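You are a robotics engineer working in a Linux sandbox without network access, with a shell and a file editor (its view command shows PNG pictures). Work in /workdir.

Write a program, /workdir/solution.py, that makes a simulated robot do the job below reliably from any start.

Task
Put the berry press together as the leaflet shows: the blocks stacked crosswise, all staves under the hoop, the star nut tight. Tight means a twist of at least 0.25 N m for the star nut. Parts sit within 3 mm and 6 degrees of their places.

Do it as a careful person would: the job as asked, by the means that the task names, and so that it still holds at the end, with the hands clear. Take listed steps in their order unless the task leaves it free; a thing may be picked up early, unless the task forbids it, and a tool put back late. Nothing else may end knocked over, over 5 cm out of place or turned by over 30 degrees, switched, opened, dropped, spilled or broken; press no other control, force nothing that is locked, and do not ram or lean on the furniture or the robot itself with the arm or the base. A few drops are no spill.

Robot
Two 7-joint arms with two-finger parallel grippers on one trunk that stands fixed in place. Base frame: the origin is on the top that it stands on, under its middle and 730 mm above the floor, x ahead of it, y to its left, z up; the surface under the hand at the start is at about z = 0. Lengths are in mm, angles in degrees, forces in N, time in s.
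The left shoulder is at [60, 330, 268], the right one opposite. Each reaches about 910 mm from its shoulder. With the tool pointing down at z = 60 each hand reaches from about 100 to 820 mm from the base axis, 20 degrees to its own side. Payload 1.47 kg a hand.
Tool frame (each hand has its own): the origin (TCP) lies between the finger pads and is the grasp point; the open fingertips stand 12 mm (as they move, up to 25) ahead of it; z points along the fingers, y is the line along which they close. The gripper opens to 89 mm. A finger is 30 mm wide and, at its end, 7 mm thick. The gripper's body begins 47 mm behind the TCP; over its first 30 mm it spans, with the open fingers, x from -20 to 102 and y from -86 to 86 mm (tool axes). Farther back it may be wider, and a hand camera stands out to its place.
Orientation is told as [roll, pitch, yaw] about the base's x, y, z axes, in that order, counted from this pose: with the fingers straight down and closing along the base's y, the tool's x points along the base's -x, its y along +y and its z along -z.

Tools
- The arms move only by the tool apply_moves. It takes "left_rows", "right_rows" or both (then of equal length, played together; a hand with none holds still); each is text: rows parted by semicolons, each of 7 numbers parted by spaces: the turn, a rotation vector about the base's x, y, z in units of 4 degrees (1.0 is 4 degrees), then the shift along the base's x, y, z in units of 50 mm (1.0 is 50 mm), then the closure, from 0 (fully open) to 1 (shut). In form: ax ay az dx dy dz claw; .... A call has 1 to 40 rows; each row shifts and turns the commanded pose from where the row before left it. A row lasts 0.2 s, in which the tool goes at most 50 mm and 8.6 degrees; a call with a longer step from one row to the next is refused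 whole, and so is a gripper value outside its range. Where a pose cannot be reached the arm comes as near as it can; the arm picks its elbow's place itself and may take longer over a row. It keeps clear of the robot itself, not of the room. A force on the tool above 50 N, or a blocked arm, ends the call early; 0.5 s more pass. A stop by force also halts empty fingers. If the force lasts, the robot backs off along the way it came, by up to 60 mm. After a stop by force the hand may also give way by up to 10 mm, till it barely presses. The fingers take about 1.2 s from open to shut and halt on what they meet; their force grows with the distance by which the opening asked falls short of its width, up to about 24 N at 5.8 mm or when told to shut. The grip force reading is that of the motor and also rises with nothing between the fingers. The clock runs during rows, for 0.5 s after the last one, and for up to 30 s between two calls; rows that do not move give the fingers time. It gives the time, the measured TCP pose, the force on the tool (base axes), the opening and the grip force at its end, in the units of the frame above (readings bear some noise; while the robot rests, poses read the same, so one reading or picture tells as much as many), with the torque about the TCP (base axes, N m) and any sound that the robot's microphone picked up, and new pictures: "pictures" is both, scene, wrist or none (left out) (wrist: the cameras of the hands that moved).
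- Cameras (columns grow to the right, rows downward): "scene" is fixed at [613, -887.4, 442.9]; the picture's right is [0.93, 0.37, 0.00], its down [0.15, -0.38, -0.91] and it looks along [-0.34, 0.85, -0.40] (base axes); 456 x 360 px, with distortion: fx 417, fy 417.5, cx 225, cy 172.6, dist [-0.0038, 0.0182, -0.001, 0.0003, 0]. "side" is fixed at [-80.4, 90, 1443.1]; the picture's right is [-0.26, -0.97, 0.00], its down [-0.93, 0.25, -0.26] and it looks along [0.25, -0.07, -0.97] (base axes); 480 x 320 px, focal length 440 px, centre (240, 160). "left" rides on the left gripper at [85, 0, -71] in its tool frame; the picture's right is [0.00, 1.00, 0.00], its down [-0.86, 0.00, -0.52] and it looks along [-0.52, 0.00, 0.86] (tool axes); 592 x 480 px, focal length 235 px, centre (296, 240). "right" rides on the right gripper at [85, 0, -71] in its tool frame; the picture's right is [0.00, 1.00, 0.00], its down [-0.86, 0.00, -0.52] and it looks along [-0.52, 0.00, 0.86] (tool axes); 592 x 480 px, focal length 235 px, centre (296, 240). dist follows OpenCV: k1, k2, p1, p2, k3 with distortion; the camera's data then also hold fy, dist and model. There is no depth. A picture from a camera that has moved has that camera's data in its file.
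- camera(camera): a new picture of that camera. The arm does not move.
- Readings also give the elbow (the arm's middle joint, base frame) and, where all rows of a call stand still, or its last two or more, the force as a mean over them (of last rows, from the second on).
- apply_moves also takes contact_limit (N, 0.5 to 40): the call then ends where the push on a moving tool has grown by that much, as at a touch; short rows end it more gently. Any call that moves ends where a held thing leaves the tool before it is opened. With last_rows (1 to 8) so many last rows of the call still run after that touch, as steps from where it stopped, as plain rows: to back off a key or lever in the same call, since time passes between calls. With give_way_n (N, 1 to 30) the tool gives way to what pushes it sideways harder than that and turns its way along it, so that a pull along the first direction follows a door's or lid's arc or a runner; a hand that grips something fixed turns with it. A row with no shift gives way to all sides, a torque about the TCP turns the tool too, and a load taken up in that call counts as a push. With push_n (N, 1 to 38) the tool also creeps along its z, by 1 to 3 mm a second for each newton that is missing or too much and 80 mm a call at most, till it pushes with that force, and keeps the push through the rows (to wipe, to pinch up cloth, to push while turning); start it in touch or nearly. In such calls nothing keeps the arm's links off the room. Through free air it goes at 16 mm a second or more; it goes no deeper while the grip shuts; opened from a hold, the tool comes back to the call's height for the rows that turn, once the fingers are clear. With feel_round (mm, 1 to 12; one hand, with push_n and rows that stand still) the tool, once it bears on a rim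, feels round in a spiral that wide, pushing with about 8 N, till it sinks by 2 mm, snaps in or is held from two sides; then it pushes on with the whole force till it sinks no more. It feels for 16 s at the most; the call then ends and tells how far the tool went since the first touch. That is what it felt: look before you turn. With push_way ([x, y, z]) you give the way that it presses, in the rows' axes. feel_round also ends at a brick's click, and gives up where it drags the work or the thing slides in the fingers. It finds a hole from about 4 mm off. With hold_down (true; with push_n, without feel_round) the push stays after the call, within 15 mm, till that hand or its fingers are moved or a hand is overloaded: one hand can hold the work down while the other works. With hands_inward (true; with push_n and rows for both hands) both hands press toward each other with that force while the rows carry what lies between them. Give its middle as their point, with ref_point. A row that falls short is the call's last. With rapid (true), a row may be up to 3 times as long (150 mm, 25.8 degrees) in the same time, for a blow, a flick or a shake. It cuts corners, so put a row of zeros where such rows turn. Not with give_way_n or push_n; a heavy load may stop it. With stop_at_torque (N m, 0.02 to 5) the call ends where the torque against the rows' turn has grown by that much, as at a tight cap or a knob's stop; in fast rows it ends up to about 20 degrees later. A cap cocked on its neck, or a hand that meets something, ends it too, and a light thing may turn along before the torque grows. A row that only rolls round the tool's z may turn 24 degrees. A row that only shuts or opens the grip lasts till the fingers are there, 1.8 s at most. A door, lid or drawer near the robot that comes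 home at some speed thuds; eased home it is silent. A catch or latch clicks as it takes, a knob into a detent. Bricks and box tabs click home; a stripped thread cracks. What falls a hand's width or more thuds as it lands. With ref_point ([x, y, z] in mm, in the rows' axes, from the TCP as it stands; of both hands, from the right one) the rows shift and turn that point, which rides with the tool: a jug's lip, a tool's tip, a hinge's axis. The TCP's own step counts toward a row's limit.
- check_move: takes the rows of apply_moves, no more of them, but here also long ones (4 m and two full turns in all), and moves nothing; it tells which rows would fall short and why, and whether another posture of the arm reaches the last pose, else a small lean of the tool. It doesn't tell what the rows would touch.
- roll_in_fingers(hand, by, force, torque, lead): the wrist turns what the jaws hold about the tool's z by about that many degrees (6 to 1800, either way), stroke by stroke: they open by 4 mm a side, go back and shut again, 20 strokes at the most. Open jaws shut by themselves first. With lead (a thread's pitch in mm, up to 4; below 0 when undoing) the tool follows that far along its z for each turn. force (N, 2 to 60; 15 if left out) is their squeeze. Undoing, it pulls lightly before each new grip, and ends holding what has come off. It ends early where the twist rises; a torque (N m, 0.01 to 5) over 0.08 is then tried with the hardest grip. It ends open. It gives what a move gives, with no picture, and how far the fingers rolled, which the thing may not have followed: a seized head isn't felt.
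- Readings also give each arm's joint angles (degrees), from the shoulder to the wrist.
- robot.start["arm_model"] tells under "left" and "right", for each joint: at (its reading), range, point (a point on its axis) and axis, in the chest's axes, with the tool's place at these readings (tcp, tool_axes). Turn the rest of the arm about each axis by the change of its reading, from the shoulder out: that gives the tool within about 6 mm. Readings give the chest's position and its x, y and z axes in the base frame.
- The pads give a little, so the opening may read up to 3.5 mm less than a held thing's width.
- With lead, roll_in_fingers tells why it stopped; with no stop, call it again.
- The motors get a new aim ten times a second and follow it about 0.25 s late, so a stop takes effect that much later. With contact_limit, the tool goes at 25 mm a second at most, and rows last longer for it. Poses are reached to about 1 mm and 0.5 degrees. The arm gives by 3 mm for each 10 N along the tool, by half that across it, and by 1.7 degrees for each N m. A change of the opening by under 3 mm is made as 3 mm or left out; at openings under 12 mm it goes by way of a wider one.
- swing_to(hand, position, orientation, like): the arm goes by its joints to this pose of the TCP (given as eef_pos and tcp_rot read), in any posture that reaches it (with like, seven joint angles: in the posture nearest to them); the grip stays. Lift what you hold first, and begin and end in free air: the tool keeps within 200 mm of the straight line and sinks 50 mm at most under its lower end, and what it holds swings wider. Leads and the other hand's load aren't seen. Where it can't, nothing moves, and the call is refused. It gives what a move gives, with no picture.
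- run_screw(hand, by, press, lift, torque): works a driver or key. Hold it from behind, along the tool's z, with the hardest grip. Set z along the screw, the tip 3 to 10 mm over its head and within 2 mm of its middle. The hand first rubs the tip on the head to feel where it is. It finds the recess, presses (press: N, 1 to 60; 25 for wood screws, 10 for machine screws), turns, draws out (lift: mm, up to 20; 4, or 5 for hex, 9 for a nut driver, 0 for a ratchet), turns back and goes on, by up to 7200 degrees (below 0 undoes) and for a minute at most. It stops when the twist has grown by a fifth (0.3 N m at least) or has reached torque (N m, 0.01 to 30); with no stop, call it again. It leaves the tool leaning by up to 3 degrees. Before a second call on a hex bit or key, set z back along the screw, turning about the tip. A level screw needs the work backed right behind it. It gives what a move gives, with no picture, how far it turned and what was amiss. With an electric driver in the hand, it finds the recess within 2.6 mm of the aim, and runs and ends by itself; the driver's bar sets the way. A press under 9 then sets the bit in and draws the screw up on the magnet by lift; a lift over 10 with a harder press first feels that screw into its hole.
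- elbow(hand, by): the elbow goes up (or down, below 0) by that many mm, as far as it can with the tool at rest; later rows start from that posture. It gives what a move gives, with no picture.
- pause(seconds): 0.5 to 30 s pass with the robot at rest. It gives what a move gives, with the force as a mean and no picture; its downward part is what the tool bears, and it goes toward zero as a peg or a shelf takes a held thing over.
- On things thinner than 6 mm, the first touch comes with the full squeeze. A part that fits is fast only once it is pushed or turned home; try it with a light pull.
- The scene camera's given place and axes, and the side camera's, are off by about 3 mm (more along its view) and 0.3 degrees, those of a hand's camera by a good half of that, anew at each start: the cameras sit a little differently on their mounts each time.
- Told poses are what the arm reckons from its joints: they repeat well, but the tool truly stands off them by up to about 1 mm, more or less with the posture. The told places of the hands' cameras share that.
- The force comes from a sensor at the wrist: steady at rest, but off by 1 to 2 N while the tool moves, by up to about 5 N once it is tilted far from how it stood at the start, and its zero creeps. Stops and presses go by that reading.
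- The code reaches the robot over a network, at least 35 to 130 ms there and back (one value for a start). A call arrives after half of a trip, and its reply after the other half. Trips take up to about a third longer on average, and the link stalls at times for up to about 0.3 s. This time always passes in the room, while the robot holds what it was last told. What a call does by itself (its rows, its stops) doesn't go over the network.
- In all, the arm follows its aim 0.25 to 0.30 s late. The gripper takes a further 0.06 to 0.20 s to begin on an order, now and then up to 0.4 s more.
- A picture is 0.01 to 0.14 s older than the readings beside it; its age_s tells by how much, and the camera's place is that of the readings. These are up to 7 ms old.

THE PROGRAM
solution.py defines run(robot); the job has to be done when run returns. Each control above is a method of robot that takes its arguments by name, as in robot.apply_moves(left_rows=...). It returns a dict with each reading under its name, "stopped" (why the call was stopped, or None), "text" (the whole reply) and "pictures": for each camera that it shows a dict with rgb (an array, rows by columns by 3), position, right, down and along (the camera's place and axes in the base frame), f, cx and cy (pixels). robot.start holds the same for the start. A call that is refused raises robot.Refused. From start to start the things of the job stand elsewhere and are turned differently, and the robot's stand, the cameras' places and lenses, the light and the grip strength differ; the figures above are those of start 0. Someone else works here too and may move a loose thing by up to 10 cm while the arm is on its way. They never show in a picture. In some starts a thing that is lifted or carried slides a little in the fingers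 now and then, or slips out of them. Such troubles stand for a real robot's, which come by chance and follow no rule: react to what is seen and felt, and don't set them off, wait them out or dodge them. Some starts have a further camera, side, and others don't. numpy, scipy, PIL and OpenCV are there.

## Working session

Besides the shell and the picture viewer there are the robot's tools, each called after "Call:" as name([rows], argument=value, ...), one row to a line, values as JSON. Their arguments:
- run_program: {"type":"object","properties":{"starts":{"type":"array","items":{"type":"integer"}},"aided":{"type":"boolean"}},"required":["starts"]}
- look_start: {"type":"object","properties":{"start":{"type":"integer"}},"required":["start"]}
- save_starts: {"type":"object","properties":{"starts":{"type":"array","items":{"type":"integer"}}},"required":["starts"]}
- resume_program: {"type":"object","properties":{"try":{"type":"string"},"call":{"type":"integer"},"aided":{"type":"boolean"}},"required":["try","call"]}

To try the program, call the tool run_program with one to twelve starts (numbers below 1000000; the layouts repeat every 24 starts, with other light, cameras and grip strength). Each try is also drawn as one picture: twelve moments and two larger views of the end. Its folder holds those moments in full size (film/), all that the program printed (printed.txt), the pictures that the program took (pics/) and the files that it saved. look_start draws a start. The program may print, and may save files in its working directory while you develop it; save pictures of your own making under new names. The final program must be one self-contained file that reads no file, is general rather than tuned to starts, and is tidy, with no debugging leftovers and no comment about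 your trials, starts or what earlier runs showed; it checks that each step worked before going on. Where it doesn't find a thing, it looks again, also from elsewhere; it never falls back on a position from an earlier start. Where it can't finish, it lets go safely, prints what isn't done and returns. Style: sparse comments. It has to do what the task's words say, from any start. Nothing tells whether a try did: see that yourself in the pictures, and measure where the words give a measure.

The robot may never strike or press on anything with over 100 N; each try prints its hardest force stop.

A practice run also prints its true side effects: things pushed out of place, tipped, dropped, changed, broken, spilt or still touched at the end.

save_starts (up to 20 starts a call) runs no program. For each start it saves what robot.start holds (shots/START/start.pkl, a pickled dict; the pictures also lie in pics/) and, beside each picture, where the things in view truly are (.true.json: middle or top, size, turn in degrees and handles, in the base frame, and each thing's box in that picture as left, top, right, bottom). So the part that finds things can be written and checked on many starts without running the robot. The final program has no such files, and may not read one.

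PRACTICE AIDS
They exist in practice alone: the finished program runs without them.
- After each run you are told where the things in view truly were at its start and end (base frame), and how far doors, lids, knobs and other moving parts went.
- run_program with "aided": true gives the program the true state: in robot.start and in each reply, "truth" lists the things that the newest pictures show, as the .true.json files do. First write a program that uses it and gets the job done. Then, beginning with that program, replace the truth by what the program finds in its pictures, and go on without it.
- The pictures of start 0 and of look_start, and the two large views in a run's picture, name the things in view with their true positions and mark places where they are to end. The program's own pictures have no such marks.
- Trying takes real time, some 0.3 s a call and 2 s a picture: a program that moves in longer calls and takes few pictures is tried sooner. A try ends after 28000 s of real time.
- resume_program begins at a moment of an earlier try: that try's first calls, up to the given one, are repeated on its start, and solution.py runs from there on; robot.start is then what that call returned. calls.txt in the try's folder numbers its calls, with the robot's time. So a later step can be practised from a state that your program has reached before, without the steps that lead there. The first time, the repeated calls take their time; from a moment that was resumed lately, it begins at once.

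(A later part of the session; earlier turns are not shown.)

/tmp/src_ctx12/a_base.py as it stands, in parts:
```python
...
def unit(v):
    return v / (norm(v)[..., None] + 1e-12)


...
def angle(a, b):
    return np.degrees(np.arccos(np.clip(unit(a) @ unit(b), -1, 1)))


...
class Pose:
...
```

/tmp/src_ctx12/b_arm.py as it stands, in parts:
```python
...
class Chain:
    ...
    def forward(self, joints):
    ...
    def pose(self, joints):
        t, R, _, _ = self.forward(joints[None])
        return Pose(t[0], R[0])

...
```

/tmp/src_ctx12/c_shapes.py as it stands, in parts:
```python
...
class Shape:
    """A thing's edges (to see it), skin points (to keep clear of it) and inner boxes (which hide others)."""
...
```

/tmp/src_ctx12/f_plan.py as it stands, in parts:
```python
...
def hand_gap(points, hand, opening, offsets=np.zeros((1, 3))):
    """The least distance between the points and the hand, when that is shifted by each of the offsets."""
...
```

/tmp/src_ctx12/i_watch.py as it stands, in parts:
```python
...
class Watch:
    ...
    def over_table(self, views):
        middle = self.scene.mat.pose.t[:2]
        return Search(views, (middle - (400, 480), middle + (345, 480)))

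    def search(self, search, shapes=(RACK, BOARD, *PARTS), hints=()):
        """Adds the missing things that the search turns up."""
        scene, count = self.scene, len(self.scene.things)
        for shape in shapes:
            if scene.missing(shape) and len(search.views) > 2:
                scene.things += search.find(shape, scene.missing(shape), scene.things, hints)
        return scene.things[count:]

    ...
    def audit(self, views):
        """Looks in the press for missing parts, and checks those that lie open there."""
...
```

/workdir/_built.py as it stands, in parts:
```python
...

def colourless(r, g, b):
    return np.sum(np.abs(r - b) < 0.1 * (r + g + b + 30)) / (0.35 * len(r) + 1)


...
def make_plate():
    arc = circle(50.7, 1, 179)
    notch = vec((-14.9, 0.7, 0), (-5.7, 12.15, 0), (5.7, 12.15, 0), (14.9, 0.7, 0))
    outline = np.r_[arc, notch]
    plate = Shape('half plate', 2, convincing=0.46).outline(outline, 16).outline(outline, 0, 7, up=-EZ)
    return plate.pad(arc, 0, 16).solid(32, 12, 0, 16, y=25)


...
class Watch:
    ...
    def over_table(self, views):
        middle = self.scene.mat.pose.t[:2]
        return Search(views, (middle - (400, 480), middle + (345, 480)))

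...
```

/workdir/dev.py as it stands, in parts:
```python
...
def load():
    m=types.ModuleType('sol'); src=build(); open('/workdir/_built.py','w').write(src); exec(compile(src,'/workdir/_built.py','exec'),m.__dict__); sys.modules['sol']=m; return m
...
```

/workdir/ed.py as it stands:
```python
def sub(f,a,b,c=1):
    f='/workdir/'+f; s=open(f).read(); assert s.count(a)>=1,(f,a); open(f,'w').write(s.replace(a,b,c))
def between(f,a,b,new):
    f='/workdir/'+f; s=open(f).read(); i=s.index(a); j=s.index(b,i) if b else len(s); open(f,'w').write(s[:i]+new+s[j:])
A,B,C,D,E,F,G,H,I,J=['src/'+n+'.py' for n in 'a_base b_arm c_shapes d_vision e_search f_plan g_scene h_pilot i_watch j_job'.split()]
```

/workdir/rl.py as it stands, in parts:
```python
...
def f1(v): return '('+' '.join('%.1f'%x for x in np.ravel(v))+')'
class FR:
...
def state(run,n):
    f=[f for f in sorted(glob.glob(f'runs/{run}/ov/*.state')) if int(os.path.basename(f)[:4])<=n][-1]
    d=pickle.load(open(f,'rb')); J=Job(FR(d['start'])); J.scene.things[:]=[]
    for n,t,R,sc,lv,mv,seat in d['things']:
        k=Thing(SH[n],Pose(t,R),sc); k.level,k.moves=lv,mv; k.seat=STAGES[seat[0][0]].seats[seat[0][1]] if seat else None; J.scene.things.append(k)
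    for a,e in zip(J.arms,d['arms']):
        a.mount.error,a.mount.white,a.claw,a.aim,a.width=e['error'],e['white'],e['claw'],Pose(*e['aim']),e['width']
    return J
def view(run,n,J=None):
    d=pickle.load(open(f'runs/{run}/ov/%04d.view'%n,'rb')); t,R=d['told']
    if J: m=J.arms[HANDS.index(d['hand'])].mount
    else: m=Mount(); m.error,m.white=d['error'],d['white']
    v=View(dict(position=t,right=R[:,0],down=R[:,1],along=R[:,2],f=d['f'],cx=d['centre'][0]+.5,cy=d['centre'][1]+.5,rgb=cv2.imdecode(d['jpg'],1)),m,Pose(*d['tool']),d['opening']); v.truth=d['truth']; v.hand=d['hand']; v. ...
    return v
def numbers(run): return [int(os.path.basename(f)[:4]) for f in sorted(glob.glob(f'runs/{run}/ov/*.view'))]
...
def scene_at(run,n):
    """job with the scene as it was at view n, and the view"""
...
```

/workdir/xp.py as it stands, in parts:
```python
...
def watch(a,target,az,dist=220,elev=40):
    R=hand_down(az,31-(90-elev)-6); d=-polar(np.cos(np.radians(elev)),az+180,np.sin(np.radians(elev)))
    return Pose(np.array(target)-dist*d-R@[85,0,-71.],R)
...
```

```bash
cd /workdir && cat > /tmp/pc.py <<'E'
import pickle,numpy as np
d=pickle.load(open('/tmp/platecols.pkl','rb'))
import collections
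np.set_printoptions(suppress=True)
S=collections.defaultdict(list)
for run,n,k,c in d:
    if len(c)<5: continue
    r,g,b=c.T
    sat=(r-b)/(r+g+b+1)
    S[k].append((np.mean(sat>0.09),np.mean(sat>0.11),np.mean(sat>0.13),np.mean(sat>0.16),run,n,len(c)))
for k,v in S.items():
    a=np.array([x[:4] for x in v])
    print(k,len(v))
    for q in (0,1,2,5,25,50,75,95,99,100): print('  ',q,np.round(np.percentile(a,q,axis=0),2))
for k in ('mat','press','load'):
    for x in sorted(S[k],key=lambda x:x[1])[:6]: print(k,np.round(x[:4],2),x[4:])
E
python3 /tmp/pc.py; ./lg 051_start96 155 170 | head -20; ./lg 051_start87 128 136 | head
```

```text
mat 158
   0 [0.06 0.06 0.03 0.03]
   1 [0.4  0.33 0.28 0.25]
   2 [0.53 0.45 0.42 0.28]
   5 [0.73 0.61 0.5  0.35]
   25 [0.94 0.94 0.91 0.88]
   50 [1.   1.   0.97 0.97]
   75 [1. 1. 1. 1.]
   95 [1. 1. 1. 1.]
   99 [1. 1. 1. 1.]
   100 [1. 1. 1. 1.]
load 242
   0 [0.52 0.48 0.48 0.33]
   1 [0.74 0.64 0.58 0.48]
   2 [0.79 0.68 0.62 0.56]
   5 [0.82 0.76 0.73 0.67]
   25 [1.   1.   0.97 0.97]
   50 [1.   1.   1.   0.99]
   75 [1. 1. 1. 1.]
   95 [1. 1. 1. 1.]
   99 [1. 1. 1. 1.]
   100 [1. 1. 1. 1.]
press 139
   0 [0.09 0.03 0.   0.  ]
   1 [0.18 0.14 0.07 0.02]
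   2 [0.33 0.2  0.11 0.06]
   5 [0.65 0.41 0.2  0.12]
   25 [0.91 0.9  0.88 0.85]
   50 [0.94 0.94 0.91 0.91]
   75 [0.97 0.97 0.97 0.94]
   95 [1.   1.   1.   0.97]
   99 [1. 1. 1. 1.]
   100 [1. 1. 1. 1.]
false 72
   0 [0. 0. 0. 0.]
   1 [0.02 0.   0.   0.  ]
   2 [0.03 0.   0.   0.  ]
   5 [0.05 0.03 0.   0.  ]
   25 [0.28 0.23 0.17 0.14]
   50 [0.34 0.28 0.24 0.21]
   75 [0.38 0.33 0.29 0.26]
   95 [0.44 0.38 0.35 0.3 ]
   99 [0.48 0.4  0.35 0.32]
   100 [0.5  0.42 0.35 0.35]
mat [0.06 0.06 0.03 0.03] ('051_start96', 161, 34)
mat [0.26 0.26 0.26 0.26] ('051_start87', 131, 34)
mat [0.5  0.38 0.29 0.24] ('045_start52', 131, 34)
mat [0.74 0.44 0.44 0.38] ('050_start123', 346, 34)
mat [0.53 0.47 0.44 0.35] ('052_start102', 160, 34)
mat [0.65 0.53 0.44 0.41] ('045_start47', 231, 34)
press [0.09 0.03 0.   0.  ] ('050_start81', 190, 34)
press [0.18 0.12 0.09 0.09] ('052_start109', 511, 34)
press [0.18 0.18 0.12 0.06] ('052_start109', 582, 34)
press [0.38 0.21 0.06 0.  ] ('050_start81', 190, 34)
press [0.53 0.29 0.15 0.06] ('047_start67', 356, 34)
press [0.56 0.35 0.26 0.12] ('047_start67', 460, 34)
load [0.52 0.48 0.48 0.33] ('047_start71', 157, 33)
load [0.53 0.53 0.5  0.44] ('045_start47', 226, 32)
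load [0.81 0.62 0.59 0.53] ('052_start102', 168, 32)
load [0.73 0.67 0.67 0.67] ('050_start81', 164, 33)
load [0.82 0.68 0.62 0.56] ('050_start78', 228, 34)
load [0.79 0.68 0.62 0.56] ('052_start102', 166, 34)
 161   270  390    refine half plate (286.9 315.4 15.8) y-14.6 t0.0 sc0.43L moved (-1.2 0.8 0.0) 0.0  
 164   277  395 TROUBLE could not make out or take hold of: half plate
 164   277  395 FIND ([array([286.93, 315.39,  15.82])],) 0
 131   210  344    refine half plate (392.0 359.6 15.8) y-90.0 t0.0 sc0.40L moved (-0.2 -0.6 0.0) 0.0  
 134   217  357 TROUBLE could not make out or take hold of: half plate
 134   217  357 FIND ([array([392.01, 359.63,  15.8 ])],) 0
```

```bash
cd /workdir && python3 - <<'E'
from ed import *
sub(C,'''def colourless(r, g, b):''','''def brown(r, g, b):
    """Glare can wash this colour out, so that it only counts in part."""
    return 0.55 + np.sum(r - b > 0.1 * (r + g + b)) / (1.3 * len(r) + 1)


def colourless(r, g, b):''')
sub(C,"Shape('half plate', 2, convincing=0.46)","Shape('half plate', 2, brown, 0.46)")
sub(I,"middle - (400, 480), middle + (345, 480)","middle - (400, 510), middle + (345, 510)")
E
cat t_survey.py; ./lg 052_start109 400 520 | head -60; ls t_*.py
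```

```text
from vt import *
import sys
class FakeRobot:
    def __init__(s,i): s.start=pickle.load(open(f'shots/{i%24}/start.pkl','rb'))
def go(i):
    J=Job(FakeRobot(i)); M={a.name:a.mount for a in J.arms}; D=dev.data(i); V=[mkview(p,M) for p in D]; notes=[]
    def tour(poses,arm=None):
        if arm: return [v for v in V if v.tag=='press' and v.mount is arm.mount]
        out=[]
        for p in poses:
            v=min(V,key=lambda v:norm(v.told.t-p(CAMERA)))
            if norm(v.told.t-p(CAMERA))<10: out.append(v)
        if poses and poses[0](CAMERA)[0]>500: notes.append('board before outer: %d'%len(J.scene.all(BOARD)))
        return out
    J.watch.tour=tour; J.watch.find_missing=lambda *a,**k:notes.append('MISSING %s'%[(s.name,J.scene.missing(s)) for s in (RACK,BOARD,*PARTS) if J.scene.missing(s)])
    t0=time.time(); J.watch.survey(); sc=J.scene
    print(i,'%.0fs'%(time.time()-t0),notes,'mat',(sc.mat.pose.t-sc.press.pose.t).round(1),'%.2f'%sc.mat.score,'board',[(b.pose.t.round(),round(b.score,2)) for b in sc.all(BOARD)],'min score %.2f'%min(t.score for t in sc.parts),flush=True)
    pickle.dump(([(t.shape.name,t.pose.t,t.pose.R,t.score,t.level) for t in sc.things],{h:M[h].error for h in M}),open(f'data/scene{i}.pkl','wb'))
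for i in sys.argv[1:]: go(int(i))
 446   508  599 AUDIT 5
 446   508  604    refine half plate (365.8 -26.5 47.3) y-92.0 t0.2 sc0.72L moved (0.0 -0.1 -0.0) 0.2  True
 446   508  604    refine half plate (313.9 -26.5 53.1) y89.0 t6.4 sc0.52 moved (0.0 0.0 0.0) 0.1  True
 446   508  604      half plate (313.9 -26.5 53.1) y89.0 t6.4 sc0.52 LOOSE  
 446   508  604 SURVEY  ['(-1.6 0.2 0.6 -0.0 0.2 -1.1)', '(1.5 -0.7 4.4 1.9 -1.8 0.5)'] missing []
 446   508  604      half plate (313.9 -26.5 53.1) y89.0 t6.4 sc0.52 
 446   508  612 PLAN failed half plates could not make out or take hold of: half plate
 446   508  612 TROUBLE could not make out or take hold of: half plate
 446   508  612 FIND ([array([313.89, -26.53,  53.11])],) 2
 511   592  680 AUDIT 5
 511   592  681    refine half plate (365.8 -27.0 47.3) y-91.9 t0.2 sc0.71L moved (-0.1 0.0 -0.0) 0.2  True
 511   592  681    refine half plate (313.9 -26.9 53.1) y88.9 t6.4 sc0.51 moved (-0.0 -0.4 -0.0) 0.1  True
 511   592  681      half plate (313.9 -26.9 53.1) y88.9 t6.4 sc0.51 LOOSE  
 511   592  681 SURVEY  ['(-1.6 0.2 0.6 -0.0 0.2 -1.1)', '(1.5 -0.7 4.4 1.9 -1.8 0.5)'] missing []
 511   592  689 PLAN failed half plates could not make out or take hold of: half plate
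 511   592  689 TROUBLE could not make out or take hold of: half plate
 511   592  689 FIND ([array([313.87, -26.87,  53.06])],) 0
t_audit.py
t_cmp.py
t_col.py
t_crops.py
t_false.py
t_find.py
t_gap.py
t_load.py
t_mem.py
t_nut.py
t_nut2.py
t_nut3.py
t_nut4.py
t_nut5.py
t_nut6.py
t_plan.py
t_plate.py
t_probe.py
t_real.py
t_refine.py
t_rest.py
t_routes.py
t_single.py
t_slips.py
t_survey.py
t_table.py
t_tmp.py
t_top.py
t_trace.py
```

```bash
cd /workdir && ./lg 052_start109 140 446 | cut -c1-170 | head -70; cat t_audit.py
```

```text
 141   230  347    load half plate (366.9 -25.0 70.3) y-89.7 t0.2 sc0.51L in hand (0.1 0.1 0.5) (0.0 0.1 -0.1) 
 143   235  353   LOWER  calls 1 height 2.3 side (0.0 0.0)
 146   238  356    refine half plate (366.6 -26.4 47.4) y-91.8 t0.2 sc0.57L moved (-0.7 -1.4 -0.0) 1.7  True
 146   238  356   CHECK half plate (366.6 -26.4 47.4) y-91.8 t0.2 sc0.57L seated (1.3 1.7)  
 146   238  356 PLAN half plates 0.2s half plate (426.6 405.9 13.0) y-179.8 t13.1 sc0.74 left final to (341.1 -25.2 49.9) gap 15.7 3.0 cost 5.8 0.0 9.6 w 48.3 op 70.3 60.
 155   252  365    refine half plate (426.9 406.0 12.9) y-179.8 t13.1 sc0.65 moved (0.2 0.1 -0.1) 0.2  
 158   259  372 TROUBLE the left hand did not get through
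 159   260  372 FIND ([array([426.34, 417.54, 121.54])],) 0
 233   314  419 AUDIT 5
 233   314  422    refine half plate (365.7 -26.6 47.4) y-91.9 t0.2 sc0.72L moved (-0.2 -0.3 -0.0) 0.2  True
 357   425  531 SURVEY  ['(-1.6 0.2 0.6 -0.0 0.2 -1.1)', '(1.5 -0.7 4.4 1.9 -1.8 0.5)'] missing [('half plate', 1)]
 357   425  531 PLAN failed half plates could not make out or take hold of: a part
 357   425  531 TROUBLE could not make out or take hold of: a part
 357   425  531 FIND ([],) 1
 446   508  599 AUDIT 5
 446   508  604    refine half plate (365.8 -26.5 47.3) y-92.0 t0.2 sc0.72L moved (0.0 -0.1 -0.0) 0.2  True
 446   508  604    refine half plate (313.9 -26.5 53.1) y89.0 t6.4 sc0.52 moved (0.0 0.0 0.0) 0.1  True
 446   508  604      half plate (313.9 -26.5 53.1) y89.0 t6.4 sc0.52 LOOSE  
 446   508  604 SURVEY  ['(-1.6 0.2 0.6 -0.0 0.2 -1.1)', '(1.5 -0.7 4.4 1.9 -1.8 0.5)'] missing []
 446   508  604      half plate (313.9 -26.5 53.1) y89.0 t6.4 sc0.52 
 446   508  612 PLAN failed half plates could not make out or take hold of: half plate
 446   508  612 TROUBLE could not make out or take hold of: half plate
 446   508  612 FIND ([array([313.89, -26.53,  53.11])],) 2
from rl import *
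def aud(run,n):
    J,arm,v=scene_at(run,n); N=[k for k in numbers(run) if k<=n][-5:]
    return J,[view(run,k,J) for k in N]
if __name__=='__main__':
    J,V=aud('039_start11',596)
    sc=J.scene; P=J.watch.refine_press(V)
    t=Thing(DISC,P@STAGES[4].seats[0]); rate(t,V,sc.things); print(t.score)
    for sp in (SLID,NUDGED,ANY):
        t=Thing(DISC,P@STAGES[4].seats[0]); fit(t,V,sc.things,sp); print(t.score,f1(t.middle))
    print([k for k in V[-1].truth if 'disc' in k['name']])
    for v in V:
        t=Thing(DISC,P@STAGES[4].seats[0]); rate(t,[v],sc.things); print(v.n,t.score)
    J,V=aud('039_start20',293)
    sc=J.scene; P=J.watch.refine_press(V)
    for s in STAGES[1].seats:
      for sp in (SLID,NUDGED,ANY):
        t=Thing(PLATE,P@s); fit(t,V,[k for k in sc.things if norm(k.middle-t.middle)>20 or k.shape is not PLATE],sp); print(t.score,f1(t.middle),angle(t.pose.R[:,2],EZ))
```

```bash
cd /workdir && cat > /tmp/t109.py <<'E'
import sys; sys.path.insert(0,'/workdir')
from rl import *
run='052_start109'
N=numbers(run); print([n for n in N if 158<n<450])
J,arm,v=scene_at(run,446)
print([(t.shape.name,f1(t.middle)) for t in J.scene.all(PLATE)])
J=state(run,357); print([(t.shape.name,f1(t.middle),t.seat) for t in J.scene.all(PLATE)])
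V=[view(run,k,J) for k in [k for k in N if k<=446][-5:]]
J.watch.audit(V); print([(t.shape.name,f1(t.middle),t.score,bool(t.seat)) for t in J.scene.all(PLATE)])
V=[view(run,k,J) for k in N if 158<k<220]
print(len(V))
for t in J.watch.search(J.watch.over_table(V)): print('found',t.shape.name,f1(t.middle),t.score,angle(t.pose.R[:,2],EZ))
print([k for k in V[0].truth if 'plate' in k['name']])
E
python3 /tmp/t109.py
```

```text
[165, 168, 171, 174, 177, 180, 183, 186, 189, 194, 197, 200, 203, 206, 209, 212, 215, 218, 221, 224, 227, 230, 233, 237, 240, 243, 246, 249, 252, 255, 258, 261, 264, 267, 270, 274, 277, 280, 283, 286, 289, 292, 295, 298, 301, 304, 307, 311, 314, 317, 320, 323, 326, 329, 332, 336, 339, 342, 345, 348, 351, 354, 357, 361, 364, 367, 370, 373, 376, 379, 382, 385, 388, 391, 394, 398, 401, 404, 407, 410, 413, 416, 419, 422, 425, 428, 431, 434, 437, 440, 443, 446]
[('half plate', '(365.7 -26.6 47.4)')]
[('half plate', '(365.7 -26.6 47.4)', <sol.Pose object at 0x7f9b21d41df0>)]
[('half plate', '(365.8 -26.5 47.3)', np.float64(0.7195803242706863), True)]
18
found half plate (407.7 429.2 7.0) 0.7940009184434347 1.4570116396099935
[]
```

```bash
cd /workdir && cat > /tmp/sh.py <<'E'
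import sys; sys.path.insert(0,'/workdir')
from rl import *
import re
d=pickle.load(open('runs/053_start0/probe.pkl','rb'))
st=pickle.load(open('shots/0/start.pkl','rb'))
J=Job(FR(st))
rows=[]
for name,yaw,op,z,b,t,R,text in d:
    a=J.arms[HANDS.index(name)]; o=J.arms[1-HANDS.index(name)]
    m=re.search(r'row (\d): ([^;]*); short by ([\d.]+) mm',text)
    if not m: print(name,yaw,z,b,text[:80]); continue
    if m.group(1)!='2' or 'other arm' not in m.group(2): print(name,yaw,z,b,text[:130]); continue
    col=o.chain.points[0]; out=unit((t-col)*(1,1,0)); P=Pose(t+out*float(m.group(3)),R)
    g=hand_gap(o.home_skin,P,op)
    rows.append((name,yaw,z,b,100+float(m.group(3)),g))
import collections
for name in HANDS:
  for yaw in range(0,360,60):
    for z in (60,130,200,270):
        r=[x for x in rows if x[:3]==(name,yaw,z)]
        if r: print(name,yaw,z,' '.join('%d:%3.0f/%4.0f'%(x[3],x[4],x[5]) for x in r))
o=J.arms[0]; print(o.home_joints, o.chain.forward(o.home_joints[None])[2][0].round(), o.chain.forward(o.home_joints[None])[3][0].round(2))
E
python3 /tmp/sh.py
```

```text
left 300 60 -80 left hand would fall short: row 2 (row 2: the arm would meet the robot's body; short by 86.0 mm and 0.0 degrees; no clear posture 
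left 300 130 -80 left hand would fall short: row 2 (row 2: the arm would meet the robot's body; short by 158.0 mm and 0.0 degrees; no clear posture
left 300 200 -80 left hand would fall short: row 2 (row 2: the arm would meet the robot's body; short by 150.0 mm and 0.0 degrees; no clear posture
right 60 60 -80 right hand would fall short: row 2 (row 2: the arm would meet the robot's body; short by 88.0 mm and 0.0 degrees; no clear posture
right 60 130 -80 right hand would fall short: row 2 (row 2: the arm would meet the robot's body; short by 156.0 mm and 0.0 degrees; no clear postur
right 60 200 -80 right hand would fall short: row 2 (row 2: the arm would meet the robot's body; short by 146.0 mm and 0.0 degrees; no clear postur
left 0 60 -80:185/  18 -65:181/   5 -50:176/  -0 -35:169/  -2 -20:169/   2
left 0 130 -80:186/  10 -65:186/  10 -50:184/   6 -35:198/  15 -20:194/   4
left 0 200 -80:199/  11 -65:196/  19 -50:204/  24 -35:225/  30 -20:219/  14
left 0 270 -80:214/  22 -65:193/  16 -50:199/  21 -35:197/  13 -20:162/ -11
left 60 60 -80:185/ -13 -65:181/  -9 -50:176/  -2 -35:169/  -3 -20:150/ -15
left 60 130 -80:186/  -4 -65:214/   0 -50:216/   0 -35:173/  -3 -20:159/  -8
left 60 200 -80:239/  15 -65:253/  30 -50:241/  23 -35:183/  -4 -20:169/  -3
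left 60 270 -80:254/  20 -65:235/  16 -50:171/ -12 -35:158/  -9 -20:148/   2
left 120 60 -80:185/   3 -65:181/  11 -50:179/   8 -35:172/   6 -20:150/ -18
left 120 130 -80:191/   7 -65:194/  19 -50:189/  17 -35:177/  11 -20:152/ -16
left 120 200 -80:215/  21 -65:198/  21 -50:199/  27 -35:194/  28 -20:156/  -4
left 120 270 -80:199/   6 -65:201/  30 -50:196/  30 -35:167/  11 -20:131/  -3
left 180 60 -80:185/  18 -65:181/   5 -50:176/  -0 -35:169/  -2 -20:150/  -4
left 180 130 -80:201/  19 -65:190/  14 -50:179/   1 -35:186/  14 -20:166/  -5
left 180 200 -80:196/   8 -65:196/  19 -50:186/  17 -35:184/  20 -20:164/   1
left 180 270 -80:214/  22 -65:190/  21 -50:165/  15 -35:144/   6 -20:125/  -2
left 240 60 -80:185/  22 -65:181/  12 -50:176/   5 -35:169/   4 -20:150/ -15
left 240 130 -80:186/  16 -65:191/  22 -50:194/  23 -35:172/   6 -20:156/ -10
left 240 200 -80:205/  22 -65:201/  30 -50:195/  26 -35:170/  12 -20:169/   7
left 240 270 -80:199/  13 -65:181/  17 -50:163/  16 -35:158/  18 -20:148/   6
left 300 60 -65:181/  11 -50:176/   5 -35:180/  14 -20:191/  23
left 300 130 -65:183/  10 -50:184/  12 -35:178/  12 -20:156/ -12
left 300 200 -65:194/  17 -50:199/  27 -35:192/  26 -20:162/  -4
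left 300 270 -80:198/   6 -65:201/  30 -50:195/  30 -35:167/  11 -20:129/  -4
right 0 60 -80:186/  19 -65:181/   5 -50:176/  -0 -35:169/  -2 -20:169/   2
right 0 130 -80:186/  10 -65:186/  10 -50:183/   5 -35:198/  15 -20:192/   3
right 0 200 -80:199/  10 -65:196/  19 -50:204/  24 -35:225/  30 -20:219/  14
right 0 270 -80:214/  22 -65:194/  16 -50:199/  21 -35:197/  13 -20:161/ -10
right 60 60 -65:181/  11 -50:176/   5 -35:180/  14 -20:191/  23
right 60 130 -65:184/  11 -50:184/  12 -35:178/  12 -20:156/ -12
right 60 200 -65:195/  18 -50:199/  27 -35:194/  28 -20:164/  -4
right 60 270 -80:200/   7 -65:203/  30 -50:196/  30 -35:169/  13 -20:131/  -3
right 120 60 -80:186/  23 -65:181/  12 -50:176/   5 -35:167/   2 -20:150/ -15
right 120 130 -80:186/  16 -65:191/  22 -50:194/  23 -35:170/   5 -20:156/ -10
right 120 200 -80:206/  23 -65:201/  30 -50:195/  26 -35:170/  12 -20:167/   6
right 120 270 -80:199/  13 -65:181/  17 -50:163/  16 -35:158/  18 -20:148/   6
right 180 60 -80:186/  19 -65:181/   5 -50:176/  -0 -35:167/  -3 -20:150/  -4
right 180 130 -80:201/  19 -65:190/  14 -50:179/   1 -35:186/  14 -20:166/  -5
right 180 200 -80:198/  10 -65:196/  19 -50:186/  17 -35:184/  20 -20:164/   1
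right 180 270 -80:214/  22 -65:190/  21 -50:165/  15 -35:144/   6 -20:125/  -2
right 240 60 -80:186/   4 -65:180/  10 -50:179/   8 -35:169/   3 -20:162/  -6
right 240 130 -80:190/   7 -65:194/  19 -50:189/  17 -35:177/  11 -20:150/ -18
right 240 200 -80:215/  21 -65:198/  21 -50:199/  27 -35:194/  28 -20:155/  -4
right 240 270 -80:199/   6 -65:203/  30 -50:196/  30 -35:167/  11 -20:131/  -3
right 300 60 -80:186/ -13 -65:181/  -9 -50:176/  -2 -35:169/  -3 -20:150/ -15
right 300 130 -80:188/  -4 -65:214/   0 -50:214/   0 -35:173/  -3 -20:158/  -8
right 300 200 -80:240/  16 -65:253/  30 -50:241/  23 -35:183/  -4 -20:169/  -3
right 300 270 -80:254/  20 -65:234/  15 -50:171/ -12 -35:158/  -9 -20:148/   2
[-33.65 -43.81   0.01 133.22   0.01  90.59  66.34] [[  60.  330.  268.]
 [  60.  330.  268.]
 [-109.  217.  480.]
 [ -78.  238.  516.]
 [ 207.  428.  597.]
 [ 207.  428.  597.]
 [ 270.  470.  500.]] [[ 0.    0.   -1.  ]
 [-0.55  0.83  0.  ]
 [ 0.58  0.38 -0.72]
 [-0.55  0.83  0.  ]
 [-0.83 -0.55 -0.01]
 [-0.55  0.83 -0.  ]
 [-0.   -0.    1.  ]]
```

```bash
cd /workdir && cat > /tmp/sh2.py <<'E'
import sys; sys.path.insert(0,'/workdir')
from rl import *
import re
d=pickle.load(open('runs/053_start0/probe.pkl','rb'))
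st=pickle.load(open('shots/0/start.pkl','rb'))
J=Job(FR(st))
S=[]
for name,yaw,op,z,b,t,R,text in d:
    a=J.arms[HANDS.index(name)]; o=J.arms[1-HANDS.index(name)]
    m=re.search(r'row (\d): ([^;]*); short by ([\d.]+) mm',text)
    if m.group(1)!='2' or 'other arm' not in m.group(2): continue
    col=o.chain.points[0]; out=unit((t-col)*(1,1,0)); P=Pose(t+out*float(m.group(3)),R)
    S.append((o,P,op,z,hand_gap(o.home_skin,P,op)))
for o in J.arms: print(o.name,o.chain.forward(o.home_joints[None])[3][0,1].round(2))
g0=np.array([s[4] for s in S]); print('now',np.percentile(g0,(0,10,50,90,100)).round(),np.mean(g0>5))
for off in (30,40,50,60,70,85):
  for dz in (0,-30):
    g=[]
    for o,P,op,z,gg in S:
        ax=o.chain.forward(o.home_joints[None])[3][0,1]; ax=-ax*np.sign(ax[1])*o.side
        c=o.chain.points[0]+off*ax+dz*EZ
        g.append(min(gg,hand_gap(c+113*SPHERE,P,op)))
    g=np.array(g); print(off,dz,np.percentile(g,(0,10,50,90,100)).round(),np.mean(g>5).round(2),np.mean(g<-15).round(2))
E
python3 /tmp/sh2.py; ./lg 052_start106 0 2000 | grep -n -i -B6 -A6 'trouble' | cut -c1-200 | head -80
```

```text
left [-0.55  0.83  0.  ]
right [0.55 0.83 0.  ]
now [-18.  -6.  11.  26.  30.] 0.6495726495726496
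30 0 [-22. -14.  -1.  12.  22.] 0.24 0.06
30 -30 [-22. -14.  -3.  16.  27.] 0.26 0.09
40 0 [-26. -18.  -4.   6.  21.] 0.13 0.15
40 -30 [-26. -20.  -6.  11.  22.] 0.19 0.25
50 0 [-27. -22.  -6.   4.  20.] 0.06 0.24
50 -30 [-26. -23.  -8.   8.  21.] 0.14 0.35
60 0 [-27. -22. -11.   1.  20.] 0.03 0.38
60 -30 [-26. -26. -11.   5.  20.] 0.11 0.43
70 0 [-29. -27. -16.  -3.  20.] 0.03 0.53
70 -30 [-26. -26. -17.   4.  20.] 0.08 0.51
85 0 [-33. -27. -22.  -5.  14.] 0.02 0.64
85 -30 [-32. -26. -19.  -2.  18.] 0.02 0.6
23- 105   123  271      stave (424.0 84.1 58.0) y-8.1 t180.0 sc0.71L 
24- 105   123  271      stave (420.2 -345.7 58.0) y-88.4 t0.0 sc0.64L 
25- 105   123  271      stave (428.0 -434.7 58.0) y174.1 t0.0 sc0.59L 
26- 105   123  271      star nut (252.1 -181.0 31.8) y23.3 t0.0 sc0.54L 
27- 105   123  271 PLAN strainer 0.3s strainer (286.2 174.4 17.3) y0.1 t0.0 sc0.80L right final to (289.9 -24.7 40.3) gap 30.0 5.5 cost 3.6 0.0 4.0 w 21 op 43 33 tilt 30 29
28- 111   166  293    refine strainer (284.0 175.5 17.4) y-179.9 t0.0 sc0.79L moved (-2.2 1.2 0.1) 0.0  
29: 112   168  294 TROUBLE could not make out or take hold of: strainer
30- 112   168  294 FIND ([array([283.98, 175.52,  17.36])],) 0
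31- 114   170  295 SURVEY the right hand did not get through ['(-0.1 1.0 -0.4 2.1 0.3 -1.5)', '(-2.4 1.9 -0.7 -0.4 -0.2 0.4)'] missing []
32: 114   170  295 TROUBLE in recover the right hand did not get through
33- 114   170  295 FIND ([array([283.98, 175.52,  17.36])],) 1
34- 189   220  341 SURVEY  ['(-0.1 1.0 -0.4 2.1 0.3 -1.5)', '(-2.4 1.9 -0.7 -0.4 -0.2 0.4)'] missing []
35- 189   220  341      strainer (286.4 174.5 17.3) y-179.8 t0.0 sc0.81L 
36- 189   220  341 PLAN strainer 0.2s strainer (286.4 174.5 17.3) y-179.8 t0.0 sc0.81L right final to (289.9 -24.7 40.3) gap 30.0 5.5 cost 3.8 0.0 4.0 w 21 op 43 33 tilt 29 29
37: 192   230  346 TROUBLE the strainer is out of reach this way
38- 192   230  346 PLAN strainer 0.2s strainer (286.4 174.5 17.3) y150.2 t0.0 sc0.81L left final to (289.9 -24.7 40.3) gap 19.7 5.5 cost 4.4 0.0 4.0 w 21 op 43 33 tilt 29 29
39- 199   244  354    refine strainer (286.6 173.7 17.4) y60.2 t0.0 sc0.77L moved (0.2 -0.8 0.1) 0.0  
40- 205   253  364    load strainer (290.3 -24.5 177.4) y59.8 t0.0 sc0.60L in hand (0.5 -0.2 -0.7) (0.0 -0.0 0.1) 
41- 207   255  366    load strainer (289.8 -24.9 149.5) y60.2 t0.1 sc0.61L in hand (-0.3 0.1 0.0) (-0.0 -0.0 -0.0) 
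42- 211   274  386   LOWER  calls 3 height 0.1 side (0.0 0.0)
43- 214   277  389    refine strainer (290.1 -25.4 45.9) y60.1 t0.0 sc0.65L moved (0.1 -0.4 0.0) 0.0  True
--
50- 235   310  418    refine half plate (315.9 -24.9 47.7) y-88.2 t0.1 sc0.53L moved (-0.8 0.2 -0.0) 1.7  True
51- 235   310  418   CHECK half plate (315.9 -24.9 47.7) y-88.2 t0.1 sc0.53L seated (0.6 1.8)  
52- 235   310  422 PLAN shove ASIDE 3.7s half plate (232.5 359.3 16.0) y76.1 t0.0 sc0.77L right (8.7 -44.2 -0.0) gap 18.5
53- 244   326  433    refine half plate (230.1 360.4 15.9) y76.2 t0.0 sc0.48L moved (-2.4 1.1 -0.1) 0.1  
54- 248   334  443    refine half plate (237.8 320.8 15.9) y74.9 t0.0 sc0.06L moved (-0.4 0.1 0.0) 1.3  
55- 248   334  443   CHECK half plate (238.0 320.1 15.9) y76.2 t0.0 sc0.06L aside   could not make out or take hold of: half plate
56: 248   334  443 TROUBLE could not make out or take hold of: half plate
57- 248   334  443 FIND ([array([238.01, 320.14,  15.88])],) 0
58- 308   378  483   GONE ['half plate (238.0 320.1 15.9) y76.2 t0.0 sc0.06L']
59- 308   378  485 SURVEY  ['(-0.1 1.0 -0.4 2.1 0.3 -1.5)', '(-2.4 1.9 -0.7 -0.4 -0.2 0.4)'] missing []
60- 308   378  485      half plate (234.4 337.9 15.9) y65.3 t0.0 sc0.82L 
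61- 308   378  488 PLAN shove ASIDE 2.8s half plate (234.4 337.9 15.9) y65.3 t0.0 sc0.82L right (40.9 -18.8 0.0) gap 12.6
62- 314   395  500    refine half plate (232.2 339.1 15.8) y65.5 t0.0 sc0.50L moved (-2.2 1.3 -0.1) 0.3  
--
72- 340   448  566 PLAN lower blocks 10.6s block (98.3 49.4 16.5) y-168.5 t6.5 sc0.76 right final to (289.3 -3.1 71.1) gap 3.2 9.4 cost 19.5 1.5 4.5 w 74 op 89.0 86 tilt 31 30
73- 344   458  570    REFUSED swing_to it found no way there; nothing moved
74- 346   461  572    REFUSED swing_to it found no way there; nothing moved
75- 348   464  574    REFUSED swing_to it found no way there; nothing moved
76- 350   467  575    REFUSED swing_to it found no way there; nothing moved
77- 352   468  576    REFUSED swing_to it found no way there; nothing moved
78: 352   468  576 TROUBLE no clear way for the right arm
79- 352   468  585 PLAN lower blocks 9.0s block (98.3 49.4 16.5) y11.5 t6.5 sc0.76 right final to (289.4 -45.1 71.1) gap 3.2 9.5 cost 43.0 1.5 5.8 w 74 op 89.0 86 tilt 31 30
80- 354   477  589    REFUSED swing_to it found no way there; nothing moved
81- 356   479  590    REFUSED swing_to it found no way there; nothing moved
82- 358   483  592    REFUSED swing_to it found no way there; nothing moved
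83- 360   485  594    REFUSED swing_to it found no way there; nothing moved
84- 362   487  595    REFUSED swing_to it found no way there; nothing moved
85: 362   487  595 TROUBLE no clear way for the right arm
86- 362   487  604 PLAN lower blocks 8.4s block (92.1 -75.0 10.8) y118.7 t90.0 sc0.75L left ASIDE to (195.3 155.0 19.0) gap 13.3 13.1 cost 3.4 2.0 4.2 w 26 op 48 38 tilt 20 19
87- 369   509  619    refine block (92.2 -75.7 10.8) y118.6 t90.0 sc0.63L moved (0.2 -0.6 0.0) 0.1  
88- 375   518  628    load block (195.2 155.7 178.3) y119.2 t90.2 sc0.55L in hand (0.2 -0.4 0.0) (-0.0 0.1 -0.4) 
89- 377   524  637    load block (194.5 155.4 31.1) y118.6 t89.7 sc0.41L in hand (-0.1 -0.0 -0.3) (-0.0 0.0 0.1) 
90- 379   528  644   LOWER  calls 2 height 0.2 side (0.0 0.0)
91- 382   531  649    refine block (195.1 155.1 19.0) y118.4 t90.0 sc0.59L moved (-0.0 0.7 0.0) 0.4  True
--
99- 406   581  709   CHECK block (195.3 155.5 21.0) y119.9 t0.0 sc0.62L aside   
100- 406   581  710 PLAN lower blocks 0.9s block (195.3 155.5 21.0) y119.9 t0.0 sc0.62L right final to (289.4 -45.1 71.1) gap 22.8 4.1 cost 1.1 1.5 4.3 w 74 op 89.0 86 tilt 0 0
101- 411   588  714    REFUSED swing_to it found no way there; nothing moved
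102- 413   591  717    REFUSED swing_to it found no way there; nothing moved
103- 415   594  718    REFUSED swing_to it found no way there; nothing moved
104- 417   595  719    REFUSED swing_to it found no way there; nothing moved
105: 417   595  720 TROUBLE no clear way for the right arm
106- 417   595  727 PLAN lower blocks 7.4s block (195.3 155.5 21.0) y-60.1 t0.0 sc0.62L right final to (289.4 -45.1 71.1) gap 22.8 4.1 cost 2.0 1.5 4.3 w 74 op 89.0 86 tilt 0 0
107- 419   600  730    REFUSED swing_to it found no way there; nothing moved
108- 421   603  732    REFUSED swing_to it found no way there; nothing moved
109- 423   606  734    REFUSED swing_to it found no way there; nothing moved
110- 425   609  736    REFUSED swing_to it found no way there; nothing moved
111- 427   611  737    REFUSED swing_to it found no way there; nothing moved
112: 427   611  737 TROUBLE no clear way for the right arm
113- 427   611  742 PLAN lower blocks 5.2s block (195.3 155.5 21.0) y119.9 t0.0 sc0.62L right final to (289.4 -45.1 71.1) gap 23.0 5.1 cost 4.3 0.0 6.9 w 74 op 89.0 86 tilt 30 30
114- 429   617  746    REFUSED swing_to it found no way there; nothing moved
115- 431   620  748    REFUSED swing_to it found no way there; nothing moved
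116- 433   622  750    REFUSED swing_to it found no way there; nothing moved
117- 435   624  751    REFUSED swing_to it found no way there; nothing moved
118- 437   626  752    REFUSED swing_to it found no way there; nothing moved
119: 437   626  752 TROUBLE no clear way for the right arm
120- 437   626  756 PLAN lower blocks 4.2s block (195.3 155.5 21.0) y-60.1 t0.0 sc0.62L right final to (289.3 -3.1 71.1) gap 30.0 5.0 cost 4.5 0.0 5.9 w 74 op 89.0 86 tilt 29 30
121- 443   638  766    refine block (194.2 155.9 21.0) y-60.1 t0.0 sc0.66L moved (-1.1 0.4 0.0) 0.0  
```

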